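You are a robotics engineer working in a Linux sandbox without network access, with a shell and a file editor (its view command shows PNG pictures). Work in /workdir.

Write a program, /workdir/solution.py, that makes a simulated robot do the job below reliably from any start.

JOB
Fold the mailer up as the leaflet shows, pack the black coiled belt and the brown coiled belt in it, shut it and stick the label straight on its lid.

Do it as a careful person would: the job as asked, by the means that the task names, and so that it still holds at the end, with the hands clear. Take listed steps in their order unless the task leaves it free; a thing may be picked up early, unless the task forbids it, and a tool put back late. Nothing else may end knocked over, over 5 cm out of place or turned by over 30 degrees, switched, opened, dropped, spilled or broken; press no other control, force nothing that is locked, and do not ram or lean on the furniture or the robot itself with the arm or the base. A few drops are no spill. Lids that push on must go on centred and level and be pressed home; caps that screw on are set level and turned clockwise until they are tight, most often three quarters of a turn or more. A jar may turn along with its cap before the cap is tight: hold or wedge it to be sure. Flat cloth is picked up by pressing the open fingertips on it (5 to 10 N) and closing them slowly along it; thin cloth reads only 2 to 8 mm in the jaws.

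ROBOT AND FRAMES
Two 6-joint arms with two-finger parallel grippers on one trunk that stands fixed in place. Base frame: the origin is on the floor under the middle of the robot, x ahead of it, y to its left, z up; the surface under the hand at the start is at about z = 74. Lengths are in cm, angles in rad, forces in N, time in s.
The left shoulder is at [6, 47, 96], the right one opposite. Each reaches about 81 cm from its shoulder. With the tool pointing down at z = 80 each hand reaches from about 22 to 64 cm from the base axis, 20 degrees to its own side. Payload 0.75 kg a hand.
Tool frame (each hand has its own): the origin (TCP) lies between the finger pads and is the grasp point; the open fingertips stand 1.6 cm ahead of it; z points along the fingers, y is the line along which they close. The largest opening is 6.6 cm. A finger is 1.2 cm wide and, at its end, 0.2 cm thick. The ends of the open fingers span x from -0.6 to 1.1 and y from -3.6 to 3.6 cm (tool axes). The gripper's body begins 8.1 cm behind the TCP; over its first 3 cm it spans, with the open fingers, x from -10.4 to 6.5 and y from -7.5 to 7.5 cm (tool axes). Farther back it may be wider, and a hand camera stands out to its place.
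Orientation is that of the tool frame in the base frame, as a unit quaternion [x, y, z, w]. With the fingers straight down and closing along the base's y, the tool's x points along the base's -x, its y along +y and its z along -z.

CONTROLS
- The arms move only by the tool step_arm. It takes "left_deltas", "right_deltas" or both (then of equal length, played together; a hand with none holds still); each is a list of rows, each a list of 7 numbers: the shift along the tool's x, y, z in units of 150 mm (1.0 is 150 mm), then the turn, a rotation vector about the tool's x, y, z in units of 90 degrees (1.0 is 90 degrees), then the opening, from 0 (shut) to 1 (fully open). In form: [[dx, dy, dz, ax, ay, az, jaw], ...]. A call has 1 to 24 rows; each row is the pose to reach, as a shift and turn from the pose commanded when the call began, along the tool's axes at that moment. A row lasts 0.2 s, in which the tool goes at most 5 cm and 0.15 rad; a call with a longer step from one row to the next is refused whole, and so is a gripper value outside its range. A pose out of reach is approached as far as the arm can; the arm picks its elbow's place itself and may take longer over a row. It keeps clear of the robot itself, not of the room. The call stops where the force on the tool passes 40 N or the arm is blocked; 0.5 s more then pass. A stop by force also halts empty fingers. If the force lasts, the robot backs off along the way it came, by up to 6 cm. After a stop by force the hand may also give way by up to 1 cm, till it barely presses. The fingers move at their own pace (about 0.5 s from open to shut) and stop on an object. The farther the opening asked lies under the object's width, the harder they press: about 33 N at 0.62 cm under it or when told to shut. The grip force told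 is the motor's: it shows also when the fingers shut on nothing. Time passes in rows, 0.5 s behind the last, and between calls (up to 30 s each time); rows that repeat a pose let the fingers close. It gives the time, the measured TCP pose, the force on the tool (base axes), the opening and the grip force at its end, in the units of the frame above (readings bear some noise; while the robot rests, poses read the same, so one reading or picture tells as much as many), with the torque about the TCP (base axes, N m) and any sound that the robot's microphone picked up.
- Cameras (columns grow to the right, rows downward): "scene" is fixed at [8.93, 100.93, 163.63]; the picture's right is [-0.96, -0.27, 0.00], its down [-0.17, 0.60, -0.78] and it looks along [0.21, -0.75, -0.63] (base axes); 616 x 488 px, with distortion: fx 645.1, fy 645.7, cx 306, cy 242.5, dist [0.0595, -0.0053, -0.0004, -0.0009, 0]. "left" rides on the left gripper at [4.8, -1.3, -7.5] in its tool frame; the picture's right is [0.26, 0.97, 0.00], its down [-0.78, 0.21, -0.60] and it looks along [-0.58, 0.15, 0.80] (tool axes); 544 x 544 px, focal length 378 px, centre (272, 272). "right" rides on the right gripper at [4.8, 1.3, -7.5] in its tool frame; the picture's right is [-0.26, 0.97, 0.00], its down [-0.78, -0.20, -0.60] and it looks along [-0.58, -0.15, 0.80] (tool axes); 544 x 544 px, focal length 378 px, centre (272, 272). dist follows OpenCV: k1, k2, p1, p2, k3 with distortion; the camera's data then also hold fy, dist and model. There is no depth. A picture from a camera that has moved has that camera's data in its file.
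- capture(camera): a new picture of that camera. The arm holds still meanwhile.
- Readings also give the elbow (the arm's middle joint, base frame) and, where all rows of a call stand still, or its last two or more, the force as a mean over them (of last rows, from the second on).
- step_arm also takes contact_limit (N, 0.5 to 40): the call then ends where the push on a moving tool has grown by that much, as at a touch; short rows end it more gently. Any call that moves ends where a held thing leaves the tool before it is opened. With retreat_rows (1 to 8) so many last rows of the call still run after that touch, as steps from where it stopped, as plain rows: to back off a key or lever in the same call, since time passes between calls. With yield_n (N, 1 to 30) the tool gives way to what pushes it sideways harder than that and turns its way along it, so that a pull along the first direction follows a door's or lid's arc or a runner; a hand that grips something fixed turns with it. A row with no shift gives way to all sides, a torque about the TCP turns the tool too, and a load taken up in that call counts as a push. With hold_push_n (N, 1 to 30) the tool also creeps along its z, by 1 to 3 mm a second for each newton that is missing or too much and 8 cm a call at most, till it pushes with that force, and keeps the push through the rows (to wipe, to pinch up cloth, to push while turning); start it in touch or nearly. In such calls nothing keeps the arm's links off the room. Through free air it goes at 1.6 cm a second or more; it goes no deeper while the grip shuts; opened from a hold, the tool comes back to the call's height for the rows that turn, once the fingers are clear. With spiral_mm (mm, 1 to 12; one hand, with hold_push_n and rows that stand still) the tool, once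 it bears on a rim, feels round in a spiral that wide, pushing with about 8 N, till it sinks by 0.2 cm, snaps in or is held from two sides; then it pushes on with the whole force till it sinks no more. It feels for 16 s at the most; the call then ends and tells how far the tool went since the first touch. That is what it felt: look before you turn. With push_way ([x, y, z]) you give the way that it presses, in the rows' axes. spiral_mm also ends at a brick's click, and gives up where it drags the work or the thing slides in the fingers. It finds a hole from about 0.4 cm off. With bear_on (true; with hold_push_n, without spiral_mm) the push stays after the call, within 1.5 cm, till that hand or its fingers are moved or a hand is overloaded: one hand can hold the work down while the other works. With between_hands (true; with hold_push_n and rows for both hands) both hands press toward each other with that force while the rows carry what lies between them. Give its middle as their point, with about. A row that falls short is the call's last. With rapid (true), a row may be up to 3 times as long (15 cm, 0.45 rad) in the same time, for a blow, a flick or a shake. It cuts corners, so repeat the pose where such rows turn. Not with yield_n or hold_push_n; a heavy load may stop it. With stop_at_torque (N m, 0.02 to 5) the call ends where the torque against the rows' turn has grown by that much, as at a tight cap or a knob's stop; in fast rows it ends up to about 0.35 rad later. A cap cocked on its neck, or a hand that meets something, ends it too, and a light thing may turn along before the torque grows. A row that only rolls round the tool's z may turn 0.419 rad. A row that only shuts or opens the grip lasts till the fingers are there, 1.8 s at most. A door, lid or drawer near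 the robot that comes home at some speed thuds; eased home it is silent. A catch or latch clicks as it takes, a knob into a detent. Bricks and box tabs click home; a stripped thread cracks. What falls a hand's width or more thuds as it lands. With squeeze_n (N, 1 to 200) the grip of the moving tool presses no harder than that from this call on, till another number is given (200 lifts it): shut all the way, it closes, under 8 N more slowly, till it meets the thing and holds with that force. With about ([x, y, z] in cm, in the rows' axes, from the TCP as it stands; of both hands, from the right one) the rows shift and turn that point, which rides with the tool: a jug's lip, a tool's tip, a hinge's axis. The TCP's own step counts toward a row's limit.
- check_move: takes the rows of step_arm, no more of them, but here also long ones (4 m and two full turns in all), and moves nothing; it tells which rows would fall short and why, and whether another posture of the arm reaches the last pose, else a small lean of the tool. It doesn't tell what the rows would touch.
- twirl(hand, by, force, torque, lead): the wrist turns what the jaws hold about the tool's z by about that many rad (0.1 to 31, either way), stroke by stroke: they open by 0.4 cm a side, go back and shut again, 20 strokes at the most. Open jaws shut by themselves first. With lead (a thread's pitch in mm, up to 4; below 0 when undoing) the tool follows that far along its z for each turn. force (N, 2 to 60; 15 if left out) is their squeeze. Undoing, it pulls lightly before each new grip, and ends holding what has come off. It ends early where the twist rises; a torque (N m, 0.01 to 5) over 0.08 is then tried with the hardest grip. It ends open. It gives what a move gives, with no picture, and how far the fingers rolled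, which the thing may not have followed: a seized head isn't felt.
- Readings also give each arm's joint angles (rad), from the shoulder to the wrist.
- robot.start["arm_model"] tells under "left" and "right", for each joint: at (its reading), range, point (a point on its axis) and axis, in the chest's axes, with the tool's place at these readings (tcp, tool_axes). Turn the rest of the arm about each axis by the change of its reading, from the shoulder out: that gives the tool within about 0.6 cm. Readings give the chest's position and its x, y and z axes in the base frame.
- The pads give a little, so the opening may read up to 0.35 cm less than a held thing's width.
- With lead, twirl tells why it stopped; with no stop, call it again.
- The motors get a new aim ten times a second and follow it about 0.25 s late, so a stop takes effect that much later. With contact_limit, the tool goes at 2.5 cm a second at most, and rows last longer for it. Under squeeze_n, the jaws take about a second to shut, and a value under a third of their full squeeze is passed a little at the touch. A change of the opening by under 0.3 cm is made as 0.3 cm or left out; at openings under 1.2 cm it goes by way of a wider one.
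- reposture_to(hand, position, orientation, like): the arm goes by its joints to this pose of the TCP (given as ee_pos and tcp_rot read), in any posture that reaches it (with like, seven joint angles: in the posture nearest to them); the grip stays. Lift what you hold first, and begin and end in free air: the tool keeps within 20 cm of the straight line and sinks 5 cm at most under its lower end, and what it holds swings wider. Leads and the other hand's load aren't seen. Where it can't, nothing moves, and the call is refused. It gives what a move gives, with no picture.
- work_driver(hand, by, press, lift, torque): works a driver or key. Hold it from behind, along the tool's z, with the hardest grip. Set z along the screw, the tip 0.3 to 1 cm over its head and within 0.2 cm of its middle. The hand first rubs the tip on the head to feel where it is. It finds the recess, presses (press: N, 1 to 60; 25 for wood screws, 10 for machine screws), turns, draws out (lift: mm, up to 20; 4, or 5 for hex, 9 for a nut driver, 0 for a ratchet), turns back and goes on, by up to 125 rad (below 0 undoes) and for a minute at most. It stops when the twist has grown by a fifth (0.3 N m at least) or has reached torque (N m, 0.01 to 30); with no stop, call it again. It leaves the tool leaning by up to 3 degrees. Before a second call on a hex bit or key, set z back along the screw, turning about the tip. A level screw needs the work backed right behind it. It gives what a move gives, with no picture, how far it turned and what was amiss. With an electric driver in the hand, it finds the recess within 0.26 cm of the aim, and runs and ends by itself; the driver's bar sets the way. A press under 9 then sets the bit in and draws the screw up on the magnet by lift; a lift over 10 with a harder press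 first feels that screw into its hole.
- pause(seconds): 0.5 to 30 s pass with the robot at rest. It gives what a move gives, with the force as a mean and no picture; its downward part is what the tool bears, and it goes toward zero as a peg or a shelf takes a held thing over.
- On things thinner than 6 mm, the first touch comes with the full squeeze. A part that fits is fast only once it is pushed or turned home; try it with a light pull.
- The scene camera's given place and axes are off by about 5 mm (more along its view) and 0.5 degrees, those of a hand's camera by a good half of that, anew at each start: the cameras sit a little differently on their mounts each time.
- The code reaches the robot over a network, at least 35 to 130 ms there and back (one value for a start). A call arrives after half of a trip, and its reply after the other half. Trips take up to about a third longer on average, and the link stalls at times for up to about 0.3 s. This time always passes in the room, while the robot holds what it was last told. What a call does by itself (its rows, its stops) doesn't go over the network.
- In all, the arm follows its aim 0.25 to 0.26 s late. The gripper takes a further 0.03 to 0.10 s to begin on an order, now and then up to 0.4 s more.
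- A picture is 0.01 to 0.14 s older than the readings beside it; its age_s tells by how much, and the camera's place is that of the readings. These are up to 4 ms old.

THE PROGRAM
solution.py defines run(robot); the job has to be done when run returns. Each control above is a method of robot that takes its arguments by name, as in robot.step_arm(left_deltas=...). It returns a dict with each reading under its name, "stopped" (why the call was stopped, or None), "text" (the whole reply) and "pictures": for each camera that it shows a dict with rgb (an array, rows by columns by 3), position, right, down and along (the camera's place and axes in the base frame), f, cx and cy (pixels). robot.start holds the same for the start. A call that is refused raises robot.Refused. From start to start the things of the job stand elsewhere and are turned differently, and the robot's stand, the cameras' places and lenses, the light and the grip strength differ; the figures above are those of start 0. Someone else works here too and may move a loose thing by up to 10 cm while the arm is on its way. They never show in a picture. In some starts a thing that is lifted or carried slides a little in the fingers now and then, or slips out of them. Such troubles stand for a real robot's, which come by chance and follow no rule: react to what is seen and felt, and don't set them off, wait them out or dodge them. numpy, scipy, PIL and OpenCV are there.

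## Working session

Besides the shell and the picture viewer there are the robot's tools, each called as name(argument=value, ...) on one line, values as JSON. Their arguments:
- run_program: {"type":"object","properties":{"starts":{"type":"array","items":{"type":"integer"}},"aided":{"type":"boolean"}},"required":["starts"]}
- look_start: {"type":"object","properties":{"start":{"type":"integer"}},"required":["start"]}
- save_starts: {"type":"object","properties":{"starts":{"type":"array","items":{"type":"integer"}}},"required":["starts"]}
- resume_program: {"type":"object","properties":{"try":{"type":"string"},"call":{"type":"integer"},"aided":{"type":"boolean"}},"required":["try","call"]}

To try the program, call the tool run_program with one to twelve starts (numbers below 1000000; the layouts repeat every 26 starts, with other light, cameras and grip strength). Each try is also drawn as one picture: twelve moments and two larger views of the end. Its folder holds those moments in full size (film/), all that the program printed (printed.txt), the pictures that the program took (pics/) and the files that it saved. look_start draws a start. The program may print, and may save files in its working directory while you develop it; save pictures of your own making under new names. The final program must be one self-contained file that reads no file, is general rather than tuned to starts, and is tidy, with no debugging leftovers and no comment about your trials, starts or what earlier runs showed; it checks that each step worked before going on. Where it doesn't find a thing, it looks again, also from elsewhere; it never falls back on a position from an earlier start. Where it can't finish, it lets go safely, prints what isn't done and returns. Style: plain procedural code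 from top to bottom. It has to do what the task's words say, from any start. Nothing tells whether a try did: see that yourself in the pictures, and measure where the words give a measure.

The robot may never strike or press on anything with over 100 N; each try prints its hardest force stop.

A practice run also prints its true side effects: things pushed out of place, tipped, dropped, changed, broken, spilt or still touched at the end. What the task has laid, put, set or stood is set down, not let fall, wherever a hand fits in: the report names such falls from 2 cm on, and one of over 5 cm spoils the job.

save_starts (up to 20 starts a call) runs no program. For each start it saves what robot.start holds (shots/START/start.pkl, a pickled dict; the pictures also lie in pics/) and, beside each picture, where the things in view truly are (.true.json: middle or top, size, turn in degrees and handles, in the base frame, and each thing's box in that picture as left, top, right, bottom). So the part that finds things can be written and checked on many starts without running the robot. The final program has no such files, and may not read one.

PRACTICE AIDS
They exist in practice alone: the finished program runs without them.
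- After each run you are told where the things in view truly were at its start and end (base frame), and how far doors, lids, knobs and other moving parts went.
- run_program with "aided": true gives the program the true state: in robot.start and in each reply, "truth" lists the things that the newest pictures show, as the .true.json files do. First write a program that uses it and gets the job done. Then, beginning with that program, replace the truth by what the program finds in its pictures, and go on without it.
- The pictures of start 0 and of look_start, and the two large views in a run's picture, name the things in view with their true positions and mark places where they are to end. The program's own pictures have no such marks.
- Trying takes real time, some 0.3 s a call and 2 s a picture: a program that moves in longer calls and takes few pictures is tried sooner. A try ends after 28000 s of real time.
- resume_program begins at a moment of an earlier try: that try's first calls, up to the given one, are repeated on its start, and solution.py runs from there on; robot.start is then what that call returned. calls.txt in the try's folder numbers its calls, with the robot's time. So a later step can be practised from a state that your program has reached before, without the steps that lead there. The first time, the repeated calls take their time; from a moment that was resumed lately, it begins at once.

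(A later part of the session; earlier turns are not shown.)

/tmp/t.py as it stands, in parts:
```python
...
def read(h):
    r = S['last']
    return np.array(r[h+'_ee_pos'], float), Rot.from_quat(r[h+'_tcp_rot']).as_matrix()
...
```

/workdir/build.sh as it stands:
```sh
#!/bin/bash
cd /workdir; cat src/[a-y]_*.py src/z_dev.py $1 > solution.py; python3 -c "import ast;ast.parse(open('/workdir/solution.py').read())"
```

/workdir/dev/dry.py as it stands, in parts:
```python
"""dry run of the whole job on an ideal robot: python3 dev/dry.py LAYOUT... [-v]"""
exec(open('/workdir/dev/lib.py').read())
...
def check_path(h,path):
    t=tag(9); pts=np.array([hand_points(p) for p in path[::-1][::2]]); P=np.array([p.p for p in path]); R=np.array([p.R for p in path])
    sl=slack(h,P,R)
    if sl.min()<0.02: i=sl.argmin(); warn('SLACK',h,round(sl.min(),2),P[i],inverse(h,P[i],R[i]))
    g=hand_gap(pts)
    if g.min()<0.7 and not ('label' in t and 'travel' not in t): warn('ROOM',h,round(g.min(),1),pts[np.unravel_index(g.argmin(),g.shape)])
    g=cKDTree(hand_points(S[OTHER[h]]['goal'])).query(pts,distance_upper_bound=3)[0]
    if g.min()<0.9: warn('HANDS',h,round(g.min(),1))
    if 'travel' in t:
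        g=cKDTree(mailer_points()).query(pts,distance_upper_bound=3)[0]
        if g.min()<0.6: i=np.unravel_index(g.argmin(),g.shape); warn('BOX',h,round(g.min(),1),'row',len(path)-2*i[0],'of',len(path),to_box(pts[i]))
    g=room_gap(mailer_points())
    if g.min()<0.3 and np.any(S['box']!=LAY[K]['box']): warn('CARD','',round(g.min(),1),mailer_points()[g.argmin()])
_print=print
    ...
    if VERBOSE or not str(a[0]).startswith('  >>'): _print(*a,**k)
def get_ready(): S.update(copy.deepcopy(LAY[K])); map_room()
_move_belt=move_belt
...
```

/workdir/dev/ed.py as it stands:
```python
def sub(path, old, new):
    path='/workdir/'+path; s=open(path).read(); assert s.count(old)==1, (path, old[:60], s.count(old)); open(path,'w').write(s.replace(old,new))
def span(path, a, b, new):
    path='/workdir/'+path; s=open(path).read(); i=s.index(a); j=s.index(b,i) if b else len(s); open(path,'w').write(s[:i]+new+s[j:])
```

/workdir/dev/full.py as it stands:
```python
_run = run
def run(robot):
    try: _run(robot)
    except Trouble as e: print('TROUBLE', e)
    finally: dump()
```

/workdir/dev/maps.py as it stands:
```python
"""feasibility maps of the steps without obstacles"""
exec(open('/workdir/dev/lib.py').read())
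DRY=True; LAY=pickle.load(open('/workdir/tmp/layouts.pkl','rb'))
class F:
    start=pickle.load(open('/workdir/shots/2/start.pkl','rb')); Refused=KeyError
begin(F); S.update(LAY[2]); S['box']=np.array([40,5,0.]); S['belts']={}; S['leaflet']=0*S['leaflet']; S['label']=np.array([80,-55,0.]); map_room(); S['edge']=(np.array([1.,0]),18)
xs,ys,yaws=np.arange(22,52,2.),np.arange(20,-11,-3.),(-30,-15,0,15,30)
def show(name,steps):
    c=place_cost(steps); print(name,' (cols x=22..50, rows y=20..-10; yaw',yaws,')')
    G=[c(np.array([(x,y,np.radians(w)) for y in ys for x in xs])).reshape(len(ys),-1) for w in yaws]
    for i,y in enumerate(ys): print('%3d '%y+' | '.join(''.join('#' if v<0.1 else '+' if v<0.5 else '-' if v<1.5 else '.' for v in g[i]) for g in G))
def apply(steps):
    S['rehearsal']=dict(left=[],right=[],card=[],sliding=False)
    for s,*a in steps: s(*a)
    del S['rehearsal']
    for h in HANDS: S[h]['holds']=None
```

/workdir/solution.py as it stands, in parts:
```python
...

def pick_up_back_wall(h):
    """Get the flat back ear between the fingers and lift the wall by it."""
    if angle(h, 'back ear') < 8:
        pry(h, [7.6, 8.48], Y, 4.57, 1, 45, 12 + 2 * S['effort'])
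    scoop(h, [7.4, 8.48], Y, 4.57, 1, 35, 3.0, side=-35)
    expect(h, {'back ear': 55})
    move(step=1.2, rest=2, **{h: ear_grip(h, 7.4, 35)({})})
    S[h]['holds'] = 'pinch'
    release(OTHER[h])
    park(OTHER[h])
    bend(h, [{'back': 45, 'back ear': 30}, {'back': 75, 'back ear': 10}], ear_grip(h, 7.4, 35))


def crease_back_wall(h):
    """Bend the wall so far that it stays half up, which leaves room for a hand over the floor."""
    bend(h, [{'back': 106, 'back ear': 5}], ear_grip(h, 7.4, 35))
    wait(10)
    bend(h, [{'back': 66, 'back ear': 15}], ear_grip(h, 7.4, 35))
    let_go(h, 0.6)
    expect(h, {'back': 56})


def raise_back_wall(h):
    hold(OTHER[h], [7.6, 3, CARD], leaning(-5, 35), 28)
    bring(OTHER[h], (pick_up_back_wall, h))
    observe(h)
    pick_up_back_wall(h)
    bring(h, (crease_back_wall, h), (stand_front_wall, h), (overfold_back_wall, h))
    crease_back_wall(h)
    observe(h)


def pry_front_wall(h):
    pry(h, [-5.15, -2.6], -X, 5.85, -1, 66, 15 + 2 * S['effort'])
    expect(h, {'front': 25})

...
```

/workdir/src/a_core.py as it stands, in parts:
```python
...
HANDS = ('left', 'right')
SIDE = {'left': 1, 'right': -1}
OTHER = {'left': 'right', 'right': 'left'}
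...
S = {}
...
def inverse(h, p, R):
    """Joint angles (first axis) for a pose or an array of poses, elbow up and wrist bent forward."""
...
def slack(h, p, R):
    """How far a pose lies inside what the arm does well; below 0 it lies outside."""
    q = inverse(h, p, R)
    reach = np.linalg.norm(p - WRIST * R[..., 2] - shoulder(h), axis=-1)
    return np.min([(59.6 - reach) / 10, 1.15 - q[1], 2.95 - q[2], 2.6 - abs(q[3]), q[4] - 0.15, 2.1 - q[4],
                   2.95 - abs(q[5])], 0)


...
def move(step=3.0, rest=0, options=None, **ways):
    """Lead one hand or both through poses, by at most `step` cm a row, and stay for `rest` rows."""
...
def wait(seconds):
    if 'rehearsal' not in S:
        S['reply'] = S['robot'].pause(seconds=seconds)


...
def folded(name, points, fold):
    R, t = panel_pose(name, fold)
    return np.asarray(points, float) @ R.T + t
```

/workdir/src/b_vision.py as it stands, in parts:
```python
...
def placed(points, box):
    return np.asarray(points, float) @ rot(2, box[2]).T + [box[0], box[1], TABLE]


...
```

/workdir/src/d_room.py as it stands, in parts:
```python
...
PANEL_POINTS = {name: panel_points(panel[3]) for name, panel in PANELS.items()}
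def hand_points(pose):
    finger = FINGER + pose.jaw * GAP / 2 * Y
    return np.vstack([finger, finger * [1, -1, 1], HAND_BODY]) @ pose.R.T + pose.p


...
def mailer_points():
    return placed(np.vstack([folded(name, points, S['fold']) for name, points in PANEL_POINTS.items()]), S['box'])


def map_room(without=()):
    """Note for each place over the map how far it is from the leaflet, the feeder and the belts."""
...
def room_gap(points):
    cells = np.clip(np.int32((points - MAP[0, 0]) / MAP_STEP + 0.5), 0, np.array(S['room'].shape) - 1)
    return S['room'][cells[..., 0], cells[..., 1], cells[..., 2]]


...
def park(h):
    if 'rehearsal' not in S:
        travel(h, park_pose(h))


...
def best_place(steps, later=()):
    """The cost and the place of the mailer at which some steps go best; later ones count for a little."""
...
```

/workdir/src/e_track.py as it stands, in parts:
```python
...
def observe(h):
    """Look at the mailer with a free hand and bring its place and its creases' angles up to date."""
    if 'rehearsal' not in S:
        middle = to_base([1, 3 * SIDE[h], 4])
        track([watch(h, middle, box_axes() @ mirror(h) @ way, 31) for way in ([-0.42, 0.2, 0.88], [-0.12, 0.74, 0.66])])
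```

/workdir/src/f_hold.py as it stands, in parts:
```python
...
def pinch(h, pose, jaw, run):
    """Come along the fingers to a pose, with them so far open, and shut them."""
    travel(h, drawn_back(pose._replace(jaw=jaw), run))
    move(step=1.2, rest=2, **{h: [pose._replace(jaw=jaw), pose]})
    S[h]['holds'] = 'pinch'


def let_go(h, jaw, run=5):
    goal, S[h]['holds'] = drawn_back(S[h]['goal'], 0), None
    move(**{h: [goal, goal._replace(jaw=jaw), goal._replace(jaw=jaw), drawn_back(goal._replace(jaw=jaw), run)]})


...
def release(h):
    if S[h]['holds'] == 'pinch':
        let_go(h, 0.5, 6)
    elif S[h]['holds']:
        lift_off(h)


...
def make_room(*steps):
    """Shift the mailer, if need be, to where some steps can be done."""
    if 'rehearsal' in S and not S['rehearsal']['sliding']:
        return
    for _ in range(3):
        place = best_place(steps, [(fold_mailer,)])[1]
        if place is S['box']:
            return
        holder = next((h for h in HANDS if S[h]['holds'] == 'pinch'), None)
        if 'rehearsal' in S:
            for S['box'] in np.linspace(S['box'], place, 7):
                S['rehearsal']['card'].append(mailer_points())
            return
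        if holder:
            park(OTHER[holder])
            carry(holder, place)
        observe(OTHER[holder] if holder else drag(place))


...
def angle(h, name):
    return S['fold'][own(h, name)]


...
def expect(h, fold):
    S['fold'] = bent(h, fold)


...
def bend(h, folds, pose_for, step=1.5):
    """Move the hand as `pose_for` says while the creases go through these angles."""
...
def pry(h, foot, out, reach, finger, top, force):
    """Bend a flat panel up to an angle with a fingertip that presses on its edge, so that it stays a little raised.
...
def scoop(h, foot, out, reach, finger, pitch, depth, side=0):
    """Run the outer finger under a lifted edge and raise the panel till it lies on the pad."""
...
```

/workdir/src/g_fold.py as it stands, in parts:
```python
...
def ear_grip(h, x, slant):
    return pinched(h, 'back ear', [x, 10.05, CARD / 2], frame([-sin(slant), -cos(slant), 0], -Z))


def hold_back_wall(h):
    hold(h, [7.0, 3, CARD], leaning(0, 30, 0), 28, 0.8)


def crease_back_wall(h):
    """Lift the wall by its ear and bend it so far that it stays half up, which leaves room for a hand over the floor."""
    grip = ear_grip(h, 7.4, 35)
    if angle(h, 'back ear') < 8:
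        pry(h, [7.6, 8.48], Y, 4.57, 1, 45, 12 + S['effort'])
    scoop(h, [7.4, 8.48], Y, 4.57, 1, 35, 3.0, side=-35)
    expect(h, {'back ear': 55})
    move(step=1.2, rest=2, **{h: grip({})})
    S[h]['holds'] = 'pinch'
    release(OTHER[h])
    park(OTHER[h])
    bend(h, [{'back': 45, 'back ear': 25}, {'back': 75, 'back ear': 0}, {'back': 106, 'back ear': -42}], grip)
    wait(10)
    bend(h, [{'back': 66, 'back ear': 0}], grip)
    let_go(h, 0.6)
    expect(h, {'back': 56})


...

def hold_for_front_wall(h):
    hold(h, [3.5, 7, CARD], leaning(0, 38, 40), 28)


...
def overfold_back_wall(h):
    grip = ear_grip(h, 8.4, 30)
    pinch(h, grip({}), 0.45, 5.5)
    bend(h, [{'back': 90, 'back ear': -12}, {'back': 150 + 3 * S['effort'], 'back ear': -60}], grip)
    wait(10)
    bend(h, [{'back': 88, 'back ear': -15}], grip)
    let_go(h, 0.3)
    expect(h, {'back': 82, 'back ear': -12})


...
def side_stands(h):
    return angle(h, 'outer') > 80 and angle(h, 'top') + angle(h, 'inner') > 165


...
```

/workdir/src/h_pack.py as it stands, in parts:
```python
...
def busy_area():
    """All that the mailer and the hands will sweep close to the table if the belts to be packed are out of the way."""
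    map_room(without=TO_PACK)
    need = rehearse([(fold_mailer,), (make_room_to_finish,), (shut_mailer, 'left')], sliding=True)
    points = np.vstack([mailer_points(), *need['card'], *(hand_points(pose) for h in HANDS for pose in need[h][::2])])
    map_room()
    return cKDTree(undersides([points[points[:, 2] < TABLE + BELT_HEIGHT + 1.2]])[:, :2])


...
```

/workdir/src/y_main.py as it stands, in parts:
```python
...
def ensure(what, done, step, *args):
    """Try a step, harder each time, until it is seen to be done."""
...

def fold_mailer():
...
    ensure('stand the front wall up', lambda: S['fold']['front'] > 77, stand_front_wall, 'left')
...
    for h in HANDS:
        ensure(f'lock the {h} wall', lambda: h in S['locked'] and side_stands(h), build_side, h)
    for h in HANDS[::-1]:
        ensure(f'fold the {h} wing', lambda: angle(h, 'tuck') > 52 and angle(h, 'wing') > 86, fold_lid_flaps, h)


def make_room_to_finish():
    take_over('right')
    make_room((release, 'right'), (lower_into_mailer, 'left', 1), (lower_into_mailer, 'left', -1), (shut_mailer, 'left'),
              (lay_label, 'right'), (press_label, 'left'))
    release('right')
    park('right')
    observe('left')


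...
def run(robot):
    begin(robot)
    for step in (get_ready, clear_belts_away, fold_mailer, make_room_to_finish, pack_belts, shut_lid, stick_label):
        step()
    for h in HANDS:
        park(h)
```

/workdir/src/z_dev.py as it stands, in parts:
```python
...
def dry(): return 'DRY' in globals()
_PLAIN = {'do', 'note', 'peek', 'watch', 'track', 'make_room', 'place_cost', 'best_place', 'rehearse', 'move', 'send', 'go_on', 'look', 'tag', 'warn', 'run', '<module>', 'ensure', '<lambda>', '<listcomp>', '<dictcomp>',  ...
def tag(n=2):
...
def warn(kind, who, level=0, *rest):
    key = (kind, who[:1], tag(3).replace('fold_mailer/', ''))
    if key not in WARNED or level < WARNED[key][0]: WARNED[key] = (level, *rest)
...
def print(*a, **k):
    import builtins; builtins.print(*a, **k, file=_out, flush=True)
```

```bash
cd /workdir; cat > tmp/m2.py <<'E'
exec(open('/workdir/dev/maps.py').read())
for box in ([41,5,0],):
  S['box']=np.array(box,float)
  for sl in (30,15):
   for b,e in ((56,-10),(90,-12),(90,-30),(120,-36),(120,-50),(150,-60),(150,-70),(150,-80),(156,-70)):
    p=ear_grip('left',8.4,sl)({'back':b,'back ear':e}); P=hand_points(p); Q=P[(P-p.p)@p.R[:,2]<-2]; f={**S['fold'],'back':b,'left back ear':e,'front':86}
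    print(sl,b,e,inverse('left',p.p,p.R),round(slack('left',p.p,p.R),2),round(P[:,2].min()-74,1),[round(cKDTree(placed(folded(n,PANEL_POINTS[n],f),S['box'])).query(Q)[0].min(),1) for n in ('left wing','left outer','left front ear')])
E
python3 tmp/m2.py | sed 's/np.float64//g'
```

```text
30 56 -10 [-0.26  1.14  1.12 -1.2   1.49  1.65] 0.01 -0.9 [(1.8), (3.7), (12.3)]
30 90 -12 [-0.3   0.86  1.56 -1.27  1.13  2.33] 0.29 2.4 [(1.8), (3.8), (9.0)]
30 90 -30 [-0.31  1.02  1.19 -1.03  1.42  2.23] 0.13 2.4 [(2.0), (4.0), (11.5)]
30 120 -36 [-0.38  0.77  1.58 -1.03  1.    2.73] 0.22 3.0 [(2.1), (4.3), (8.3)]
30 120 -50 [-0.42  0.84  1.35 -0.77  1.17  2.59] 0.31 3.2 [(2.5), (5.1), (9.2)]
30 150 -60 [-0.57  0.6   1.74 -0.64  0.59  2.81] 0.14 2.8 [(2.9), (5.5), (5.6)]
30 150 -70 [-0.62  0.63  1.63 -0.35  0.72  2.59] 0.36 3.0 [(3.3), (6.1), (6.1)]
30 150 -80 [-0.67  0.68  1.5  -0.15  0.87  2.47] 0.47 3.1 [(3.6), (6.5), (6.5)]
30 156 -70 [-0.65  0.59  1.72 -0.3   0.56  2.56] 0.39 2.7 [(3.3), (5.7), (5.1)]
15 56 -10 [-0.23  1.17  1.24 -1.45  1.52  1.83] -0.02 -3.0 [(2.9), (2.6), (11.0)]
15 90 -12 [-0.25  0.99  1.51 -1.45  1.34  2.48] 0.16 -0.4 [(2.9), (2.7), (9.0)]
15 90 -30 [-0.27  1.17  1.08 -1.21  1.6   2.29] -0.02 -0.4 [(3.1), (3.0), (11.9)]
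15 120 -36 [-0.32  0.93  1.4  -1.1   1.29  2.78] 0.17 1.9 [(3.2), (3.4), (9.1)]
15 120 -50 [-0.36  1.01  1.12 -0.87  1.47  2.62] 0.14 3.1 [(3.6), (4.3), (10.1)]
15 150 -60 [-0.49  0.72  1.54 -0.69  0.95  2.88] 0.07 2.7 [(4.0), (5.0), (7.1)]
15 150 -70 [-0.54  0.76  1.4  -0.48  1.06  2.71] 0.24 2.9 [(4.3), (5.5), (7.4)]
15 150 -80 [-0.6   0.82  1.25 -0.3   1.21  2.6 ] 0.33 2.9 [(4.6), (6.0), (7.7)]
15 156 -70 [-0.57  0.7   1.51 -0.46  0.91  2.74] 0.21 2.7 [(4.3), (5.5), (6.7)]
```

```bash
cd /workdir; cat > tmp/m1.py <<'E'
exec(open('/workdir/dev/maps.py').read())
xs=np.arange(26,54,2.); ys=np.arange(17,-5,-4.); yaws=(-40,-30,-20,-10,0)
grip=ear_grip('left',7.4,35)
def crease(h,b,e): bend(h, [{'back': b, 'back ear': e},{'back': 66, 'back ear': 25}], grip); let_go(h,0.6)
S['fold'].update({'left back ear':25,'back':70}); S['left']['goal']=grip({})
for b,e in ((106,20),(106,10),(100,15)): show('crease %d %d'%(b,e),[(crease,'left',b,e)])
xs=np.arange(30,54,2.); yaws=(-20,-10,0,10,20)
S['fold'].update({'left back ear':28,'back':54,'front':86})
def over(h):
    grip = ear_grip(h, 8.4, 30)
    pinch(h, grip({}), 0.45, 5.5)
    bend(h, [{'back': 90, 'back ear': -12}, {'back':120,'back ear':-45},{'back': 150, 'back ear': -68}], grip)
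    bend(h, [{'back':120,'back ear':-45},{'back': 88, 'back ear': -15}], grip)
    let_go(h, 0.3)
show('over',[(over,'left')])
E
python3 tmp/m1.py | sed 's/(cols.*//'
```

```text
crease 106 20  
 17 ...-+##+...... | .....-+##+.... | ........-##+.. | ..........-+#+ | .............+
 13 ...-+#+-...... | .....-+#+-.... | .......-+##-.. | ..........-+#+ | .............+
  9 ..-+#+-....... | ....-+##+..... | .......-+#+-.. | ..........-#+- | .............+
  5 ..+##-........ | ....-##+-..... | ......-+#+-... | .........-+#+. | ............-+
  1 ..#+-......... | ...-+#+-...... | ......-#+-.... | .........-#+-. | ............-+
 -3 ..+-.......... | ..-##+-....... | .....-++-..... | ........-++-.. | ............+-
crease 106 10  
 17 ..-+###+...... | ....-+###+.... | ......-+###+.. | ........-+###+ | ...........+##
 13 ..+###+-...... | ...-+###+-.... | .....-+####-.. | ........-+###+ | ..........-+##
  9 ..###+-....... | ..--####+..... | .....-+###+-.. | .......-+###+- | ..........-+##
  5 ..###-........ | ..-+###+-..... | ....-+###+-... | .......-+###+. | ..........-###
  1 ..#+-......... | ..####+-...... | ...-+###+-.... | ......-+###+-. | .........-+##+
 -3 ..+-.......... | ..###+-....... | ..-+###+-..... | ......+###+-.. | .........-###-
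crease 100 15  
 17 ..#####+...... | ..-+#####+.... | ....-+#####+.. | ......-+#####+ | .........-####
 13 ..####+-...... | ..+#####+-.... | ...-+######-.. | ......-+#####+ | .........+####
  9 ..###+-....... | ..######+..... | ...-+#####+-.. | .....-+#####+- | ........-+####
  5 ..###-........ | ..#####+-..... | ..-+#####+-... | .....-+#####+. | ........-+####
  1 ..#+-......... | ..####+-...... | .-+#####+-.... | ....-+#####+-. | ........+####+
 -3 ..+-.......... | ..###+-....... | .+#####+-..... | ....+#####+-.. | .......-+####-
over  
 17 ............ | ............ | ..........-. | .......--+++ | ......-++###
 13 ............ | ............ | ......---+.. | ....--++###+ | .....-+#####
  9 ............ | .....---.... | ..--+++#+-.. | ..-++######+ | ....-+######
  5 ............ | --++++-..... | ++######+-.. | .-+########- | ...-+#######
  1 +++-........ | ####+-...... | #######+-... | +#########+- | ..-+########
 -3 ++-......... | ###+-....... | ######+-.... | #########+-. | .-+#########
```

```bash
cd /workdir; python3 - <<'E'
exec(open('dev/ed.py').read())
span('src/g_fold.py','def crease_back_wall','def hold_for_front_wall','''def pick_up_back_wall(h):
    """Get the flat back ear between the fingers and lift the wall by it."""
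    if angle(h, 'back ear') < 8:
        pry(h, [7.6, 8.48], Y, 4.57, 1, 45, 12 + S['effort'])
    scoop(h, [7.4, 8.48], Y, 4.57, 1, 35, 3.0, side=-35)
    expect(h, {'back ear': 55})
    move(step=1.2, rest=2, **{h: ear_grip(h, 7.4, 35)({})})
    S[h]['holds'] = 'pinch'
    release(OTHER[h])
    park(OTHER[h])
    bend(h, [{'back': 45, 'back ear': 32}, {'back': 75, 'back ear': 18}], ear_grip(h, 7.4, 35))


def crease_back_wall(h):
    """Bend the wall so far that it stays half up, which leaves room for a hand over the floor."""
    bend(h, [{'back': 104, 'back ear': 13}], ear_grip(h, 7.4, 35))
    wait(10)
    bend(h, [{'back': 64, 'back ear': 25}], ear_grip(h, 7.4, 35))
    let_go(h, 0.6)
    expect(h, {'back': 54, 'back ear': 32})


def raise_back_wall():
    h = 'left'
    if 'rehearsal' not in S or S['rehearsal']['sliding']:
        h = min(HANDS, key=lambda h: best_place([(hold_back_wall, OTHER[h]), (pick_up_back_wall, h)])[0] - 0.5 * SIDE[h])
    make_room((hold_back_wall, OTHER[h]), (pick_up_back_wall, h))
    hold_back_wall(OTHER[h])
    pick_up_back_wall(h)
    make_room((crease_back_wall, h))
    crease_back_wall(h)
    observe(h)


''')
sub('src/g_fold.py',"""    bend(h, [{'back': 90, 'back ear': -12}, {'back': 150 + 3 * S['effort'], 'back ear': -60}], grip)
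    wait(10)
    bend(h, [{'back': 88, 'back ear': -15}], grip)""","""    halfway = {'back': 120, 'back ear': -45}
    bend(h, [{'back': 90, 'back ear': -12}, halfway, {'back': 154 + 3 * S['effort'], 'back ear': -68}], grip)
    wait(10)
    bend(h, [halfway, {'back': 88, 'back ear': -15}], grip)""")
sub('src/g_fold.py',"""    expect(h, {'back': 82, 'back ear': -12})""","""    expect(h, {'back': 82, 'back ear': -8})""")
s=open('dev/dry.py').read()
s=s.replace("if g.min()<0.3 and np.any(S['box']!=LAY[K]['box']): warn('CARD'","if g.min()<min(0.3,S['g0']-0.3) and 'carry' in t: warn('CARD'").replace("copy.deepcopy(LAY[K])); map_room()","copy.deepcopy(LAY[K])); map_room(); S['g0']=room_gap(mailer_points()).min()")
open('dev/dry.py','w').write(s)
E
python3 dev/dry.py 2 -v
```

```text
== layout 2
  >> belt [40.7 21.7] [49. 40.]
  >> belt [50.4 24. ] [59. 36.]
  >> pick_up_back_wall ('left',) [26.   7.1  2. ] 0.21
  >> raise_back_wall/drag drag left [-1.5, 4.5, 0.28] 0.0
  >> crease_back_wall ('left',) [ 44.   11.1 -10. ] 0.01
  >> overfold_back_wall ('left',) [41.  10.1 10. ] 0.12
  >> stand_back_wall/drag drag left [1.5, 0, 0.28] 0.0
  >> fold_ears ('left',) [43.   8.1  6. ] 0.0
  >> build_side/drag drag left [1.5, 0, 0.28] 0.47
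  >> lift_side_wall ('left',) [46.   5.1  2. ] 0.02
  >> build_side/drag drag left [1.5, 0, 0.28] 0.48
  >> fold_ears ('right',) [34.  14.1  6. ] 0.0
  >> roll_side_wall ('right',) [37.   9.1 10. ] 0.0
  !! ROOM r lift_side_wall/scoop/touch_down 0.5 [ 37.3 -18.3  80.2]
  !! HANDS r build_side/roll_side_wall 0.5
calls 410 pics 71 time 1189 cpu 53
```

```bash
cd /workdir; python3 - <<'E'
exec(open('dev/ed.py').read())
span('src/y_main.py','def fold_mailer','def make_room_to_finish','''def lock_side(h):
    ensure(f'lock the {h} wall', lambda: h in S['locked'] and side_stands(h), build_side, h)


def fold_first_corner():
    ensure('raise the back wall', lambda: S['fold']['back'] > 35, raise_back_wall)
    ensure('stand the front wall up', lambda: S['fold']['front'] > 77, stand_front_wall, 'left')
    ensure('stand the back wall up', lambda: S['fold']['back'] > 74, stand_back_wall, 'left')
    lock_side('left')


def fold_the_rest():
    lock_side('right')
    for h in HANDS[::-1]:
        ensure(f'fold the {h} wing', lambda: angle(h, 'tuck') > 52 and angle(h, 'wing') > 86, fold_lid_flaps, h)


''')
sub('src/y_main.py',"clear_belts_away, fold_mailer, make","clear_belts_away, fold_first_corner, fold_the_rest, make")
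sub('src/h_pack.py',"[(fold_mailer,), ","[(fold_first_corner,), (fold_the_rest,), ")
sub('src/f_hold.py',"[(fold_mailer,)]","[(fold_the_rest if S['locked'] else fold_first_corner,)]")
sub('src/z_dev.py',"_PLAIN = {'do',","_PLAIN = {'do', 'fold_first_corner', 'fold_the_rest', 'lock_side',")
E
./build.sh dev/full.py; (dev/alldry.sh > tmp/alldry.txt 2>&1 &) ; sleep 200; cat tmp/dry/{0,1,2,3}.txt
```

```text
== layout 0
  >> belt [59.  10.9] [57. 32.]
  >> pick_up_back_wall ('left',) [36.7  5.7  4.1] 0.5
  >> raise_back_wall/drag drag left [-1.5, -4.5, 0.28] 0.0
  >> crease_back_wall ('left',) [41.7 -0.3 -8. ] 0.02
  >> overfold_back_wall ('left',) [38.7  0.7 -4. ] 0.0
  >> stand_back_wall/drag drag right [1.5, 4.5, 0.28] 0.01
  >> fold_ears ('right',) [35.7 10.7  8.1] 0.0
  >> press_label ('left',) [37.7 10.7 12.1] 0.0
  !! HANDS r build_side/roll_side_wall 0.5
calls 365 pics 65 time 1079 cpu 41
== layout 1
  >> pick_up_back_wall ('left',) [27.  -5.6  2.1] 0.05
  >> raise_back_wall/drag drag right [-1.5, 0, 0.28] 0.0
  >> crease_back_wall ('left',) [39.  -3.6 -9.9] 0.04
  >> overfold_back_wall ('left',) [38.  -0.6 -5.9] 0.0
  >> stand_back_wall/drag drag right [1.5, 4.5, 0.28] 0.0
  >> fold_ears ('right',) [39.   8.4  6.1] 0.0
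  !! HANDS r build_side/roll_side_wall 0.5
calls 346 pics 61 time 1017 cpu 35
== layout 2
  >> belt [40.7 21.7] [29. 30.]
  >> belt [50.4 24. ] [57. 36.]
  >> pick_up_back_wall ('left',) [26.   1.1 -2. ] 0.21
  >> raise_back_wall/drag drag left [-1.5, 4.5, 0.28] 0.0
  >> crease_back_wall ('left',) [45.   7.1 -6. ] 0.02
  >> fold_ears ('right',) [34.  14.1  6. ] 0.0
  >> roll_side_wall ('right',) [37.   9.1 10. ] 0.0
  !! ROOM r lift_side_wall/scoop/touch_down 0.5 [ 37.3 -18.3  80.2]
  !! HANDS r build_side/roll_side_wall 0.5
calls 360 pics 65 time 1036 cpu 44
== layout 3
  >> belt [34.8 22.9] [33. 34.]
  >> pick_up_back_wall ('left',) [32.5  5.8  0.1] 0.0
  >> raise_back_wall/drag drag left [-1.5, 0, 0.28] 0.0
  >> crease_back_wall ('left',) [44.5  2.8 -3.9] 0.09
  >> fold_ears ('right',) [36.5 11.8  4.1] 0.0
  >> press_label ('left',) [37.5 10.8 12.1] 0.0
  !! HANDS r build_side/roll_side_wall 0.5
calls 346 pics 63 time 1010 cpu 46
```

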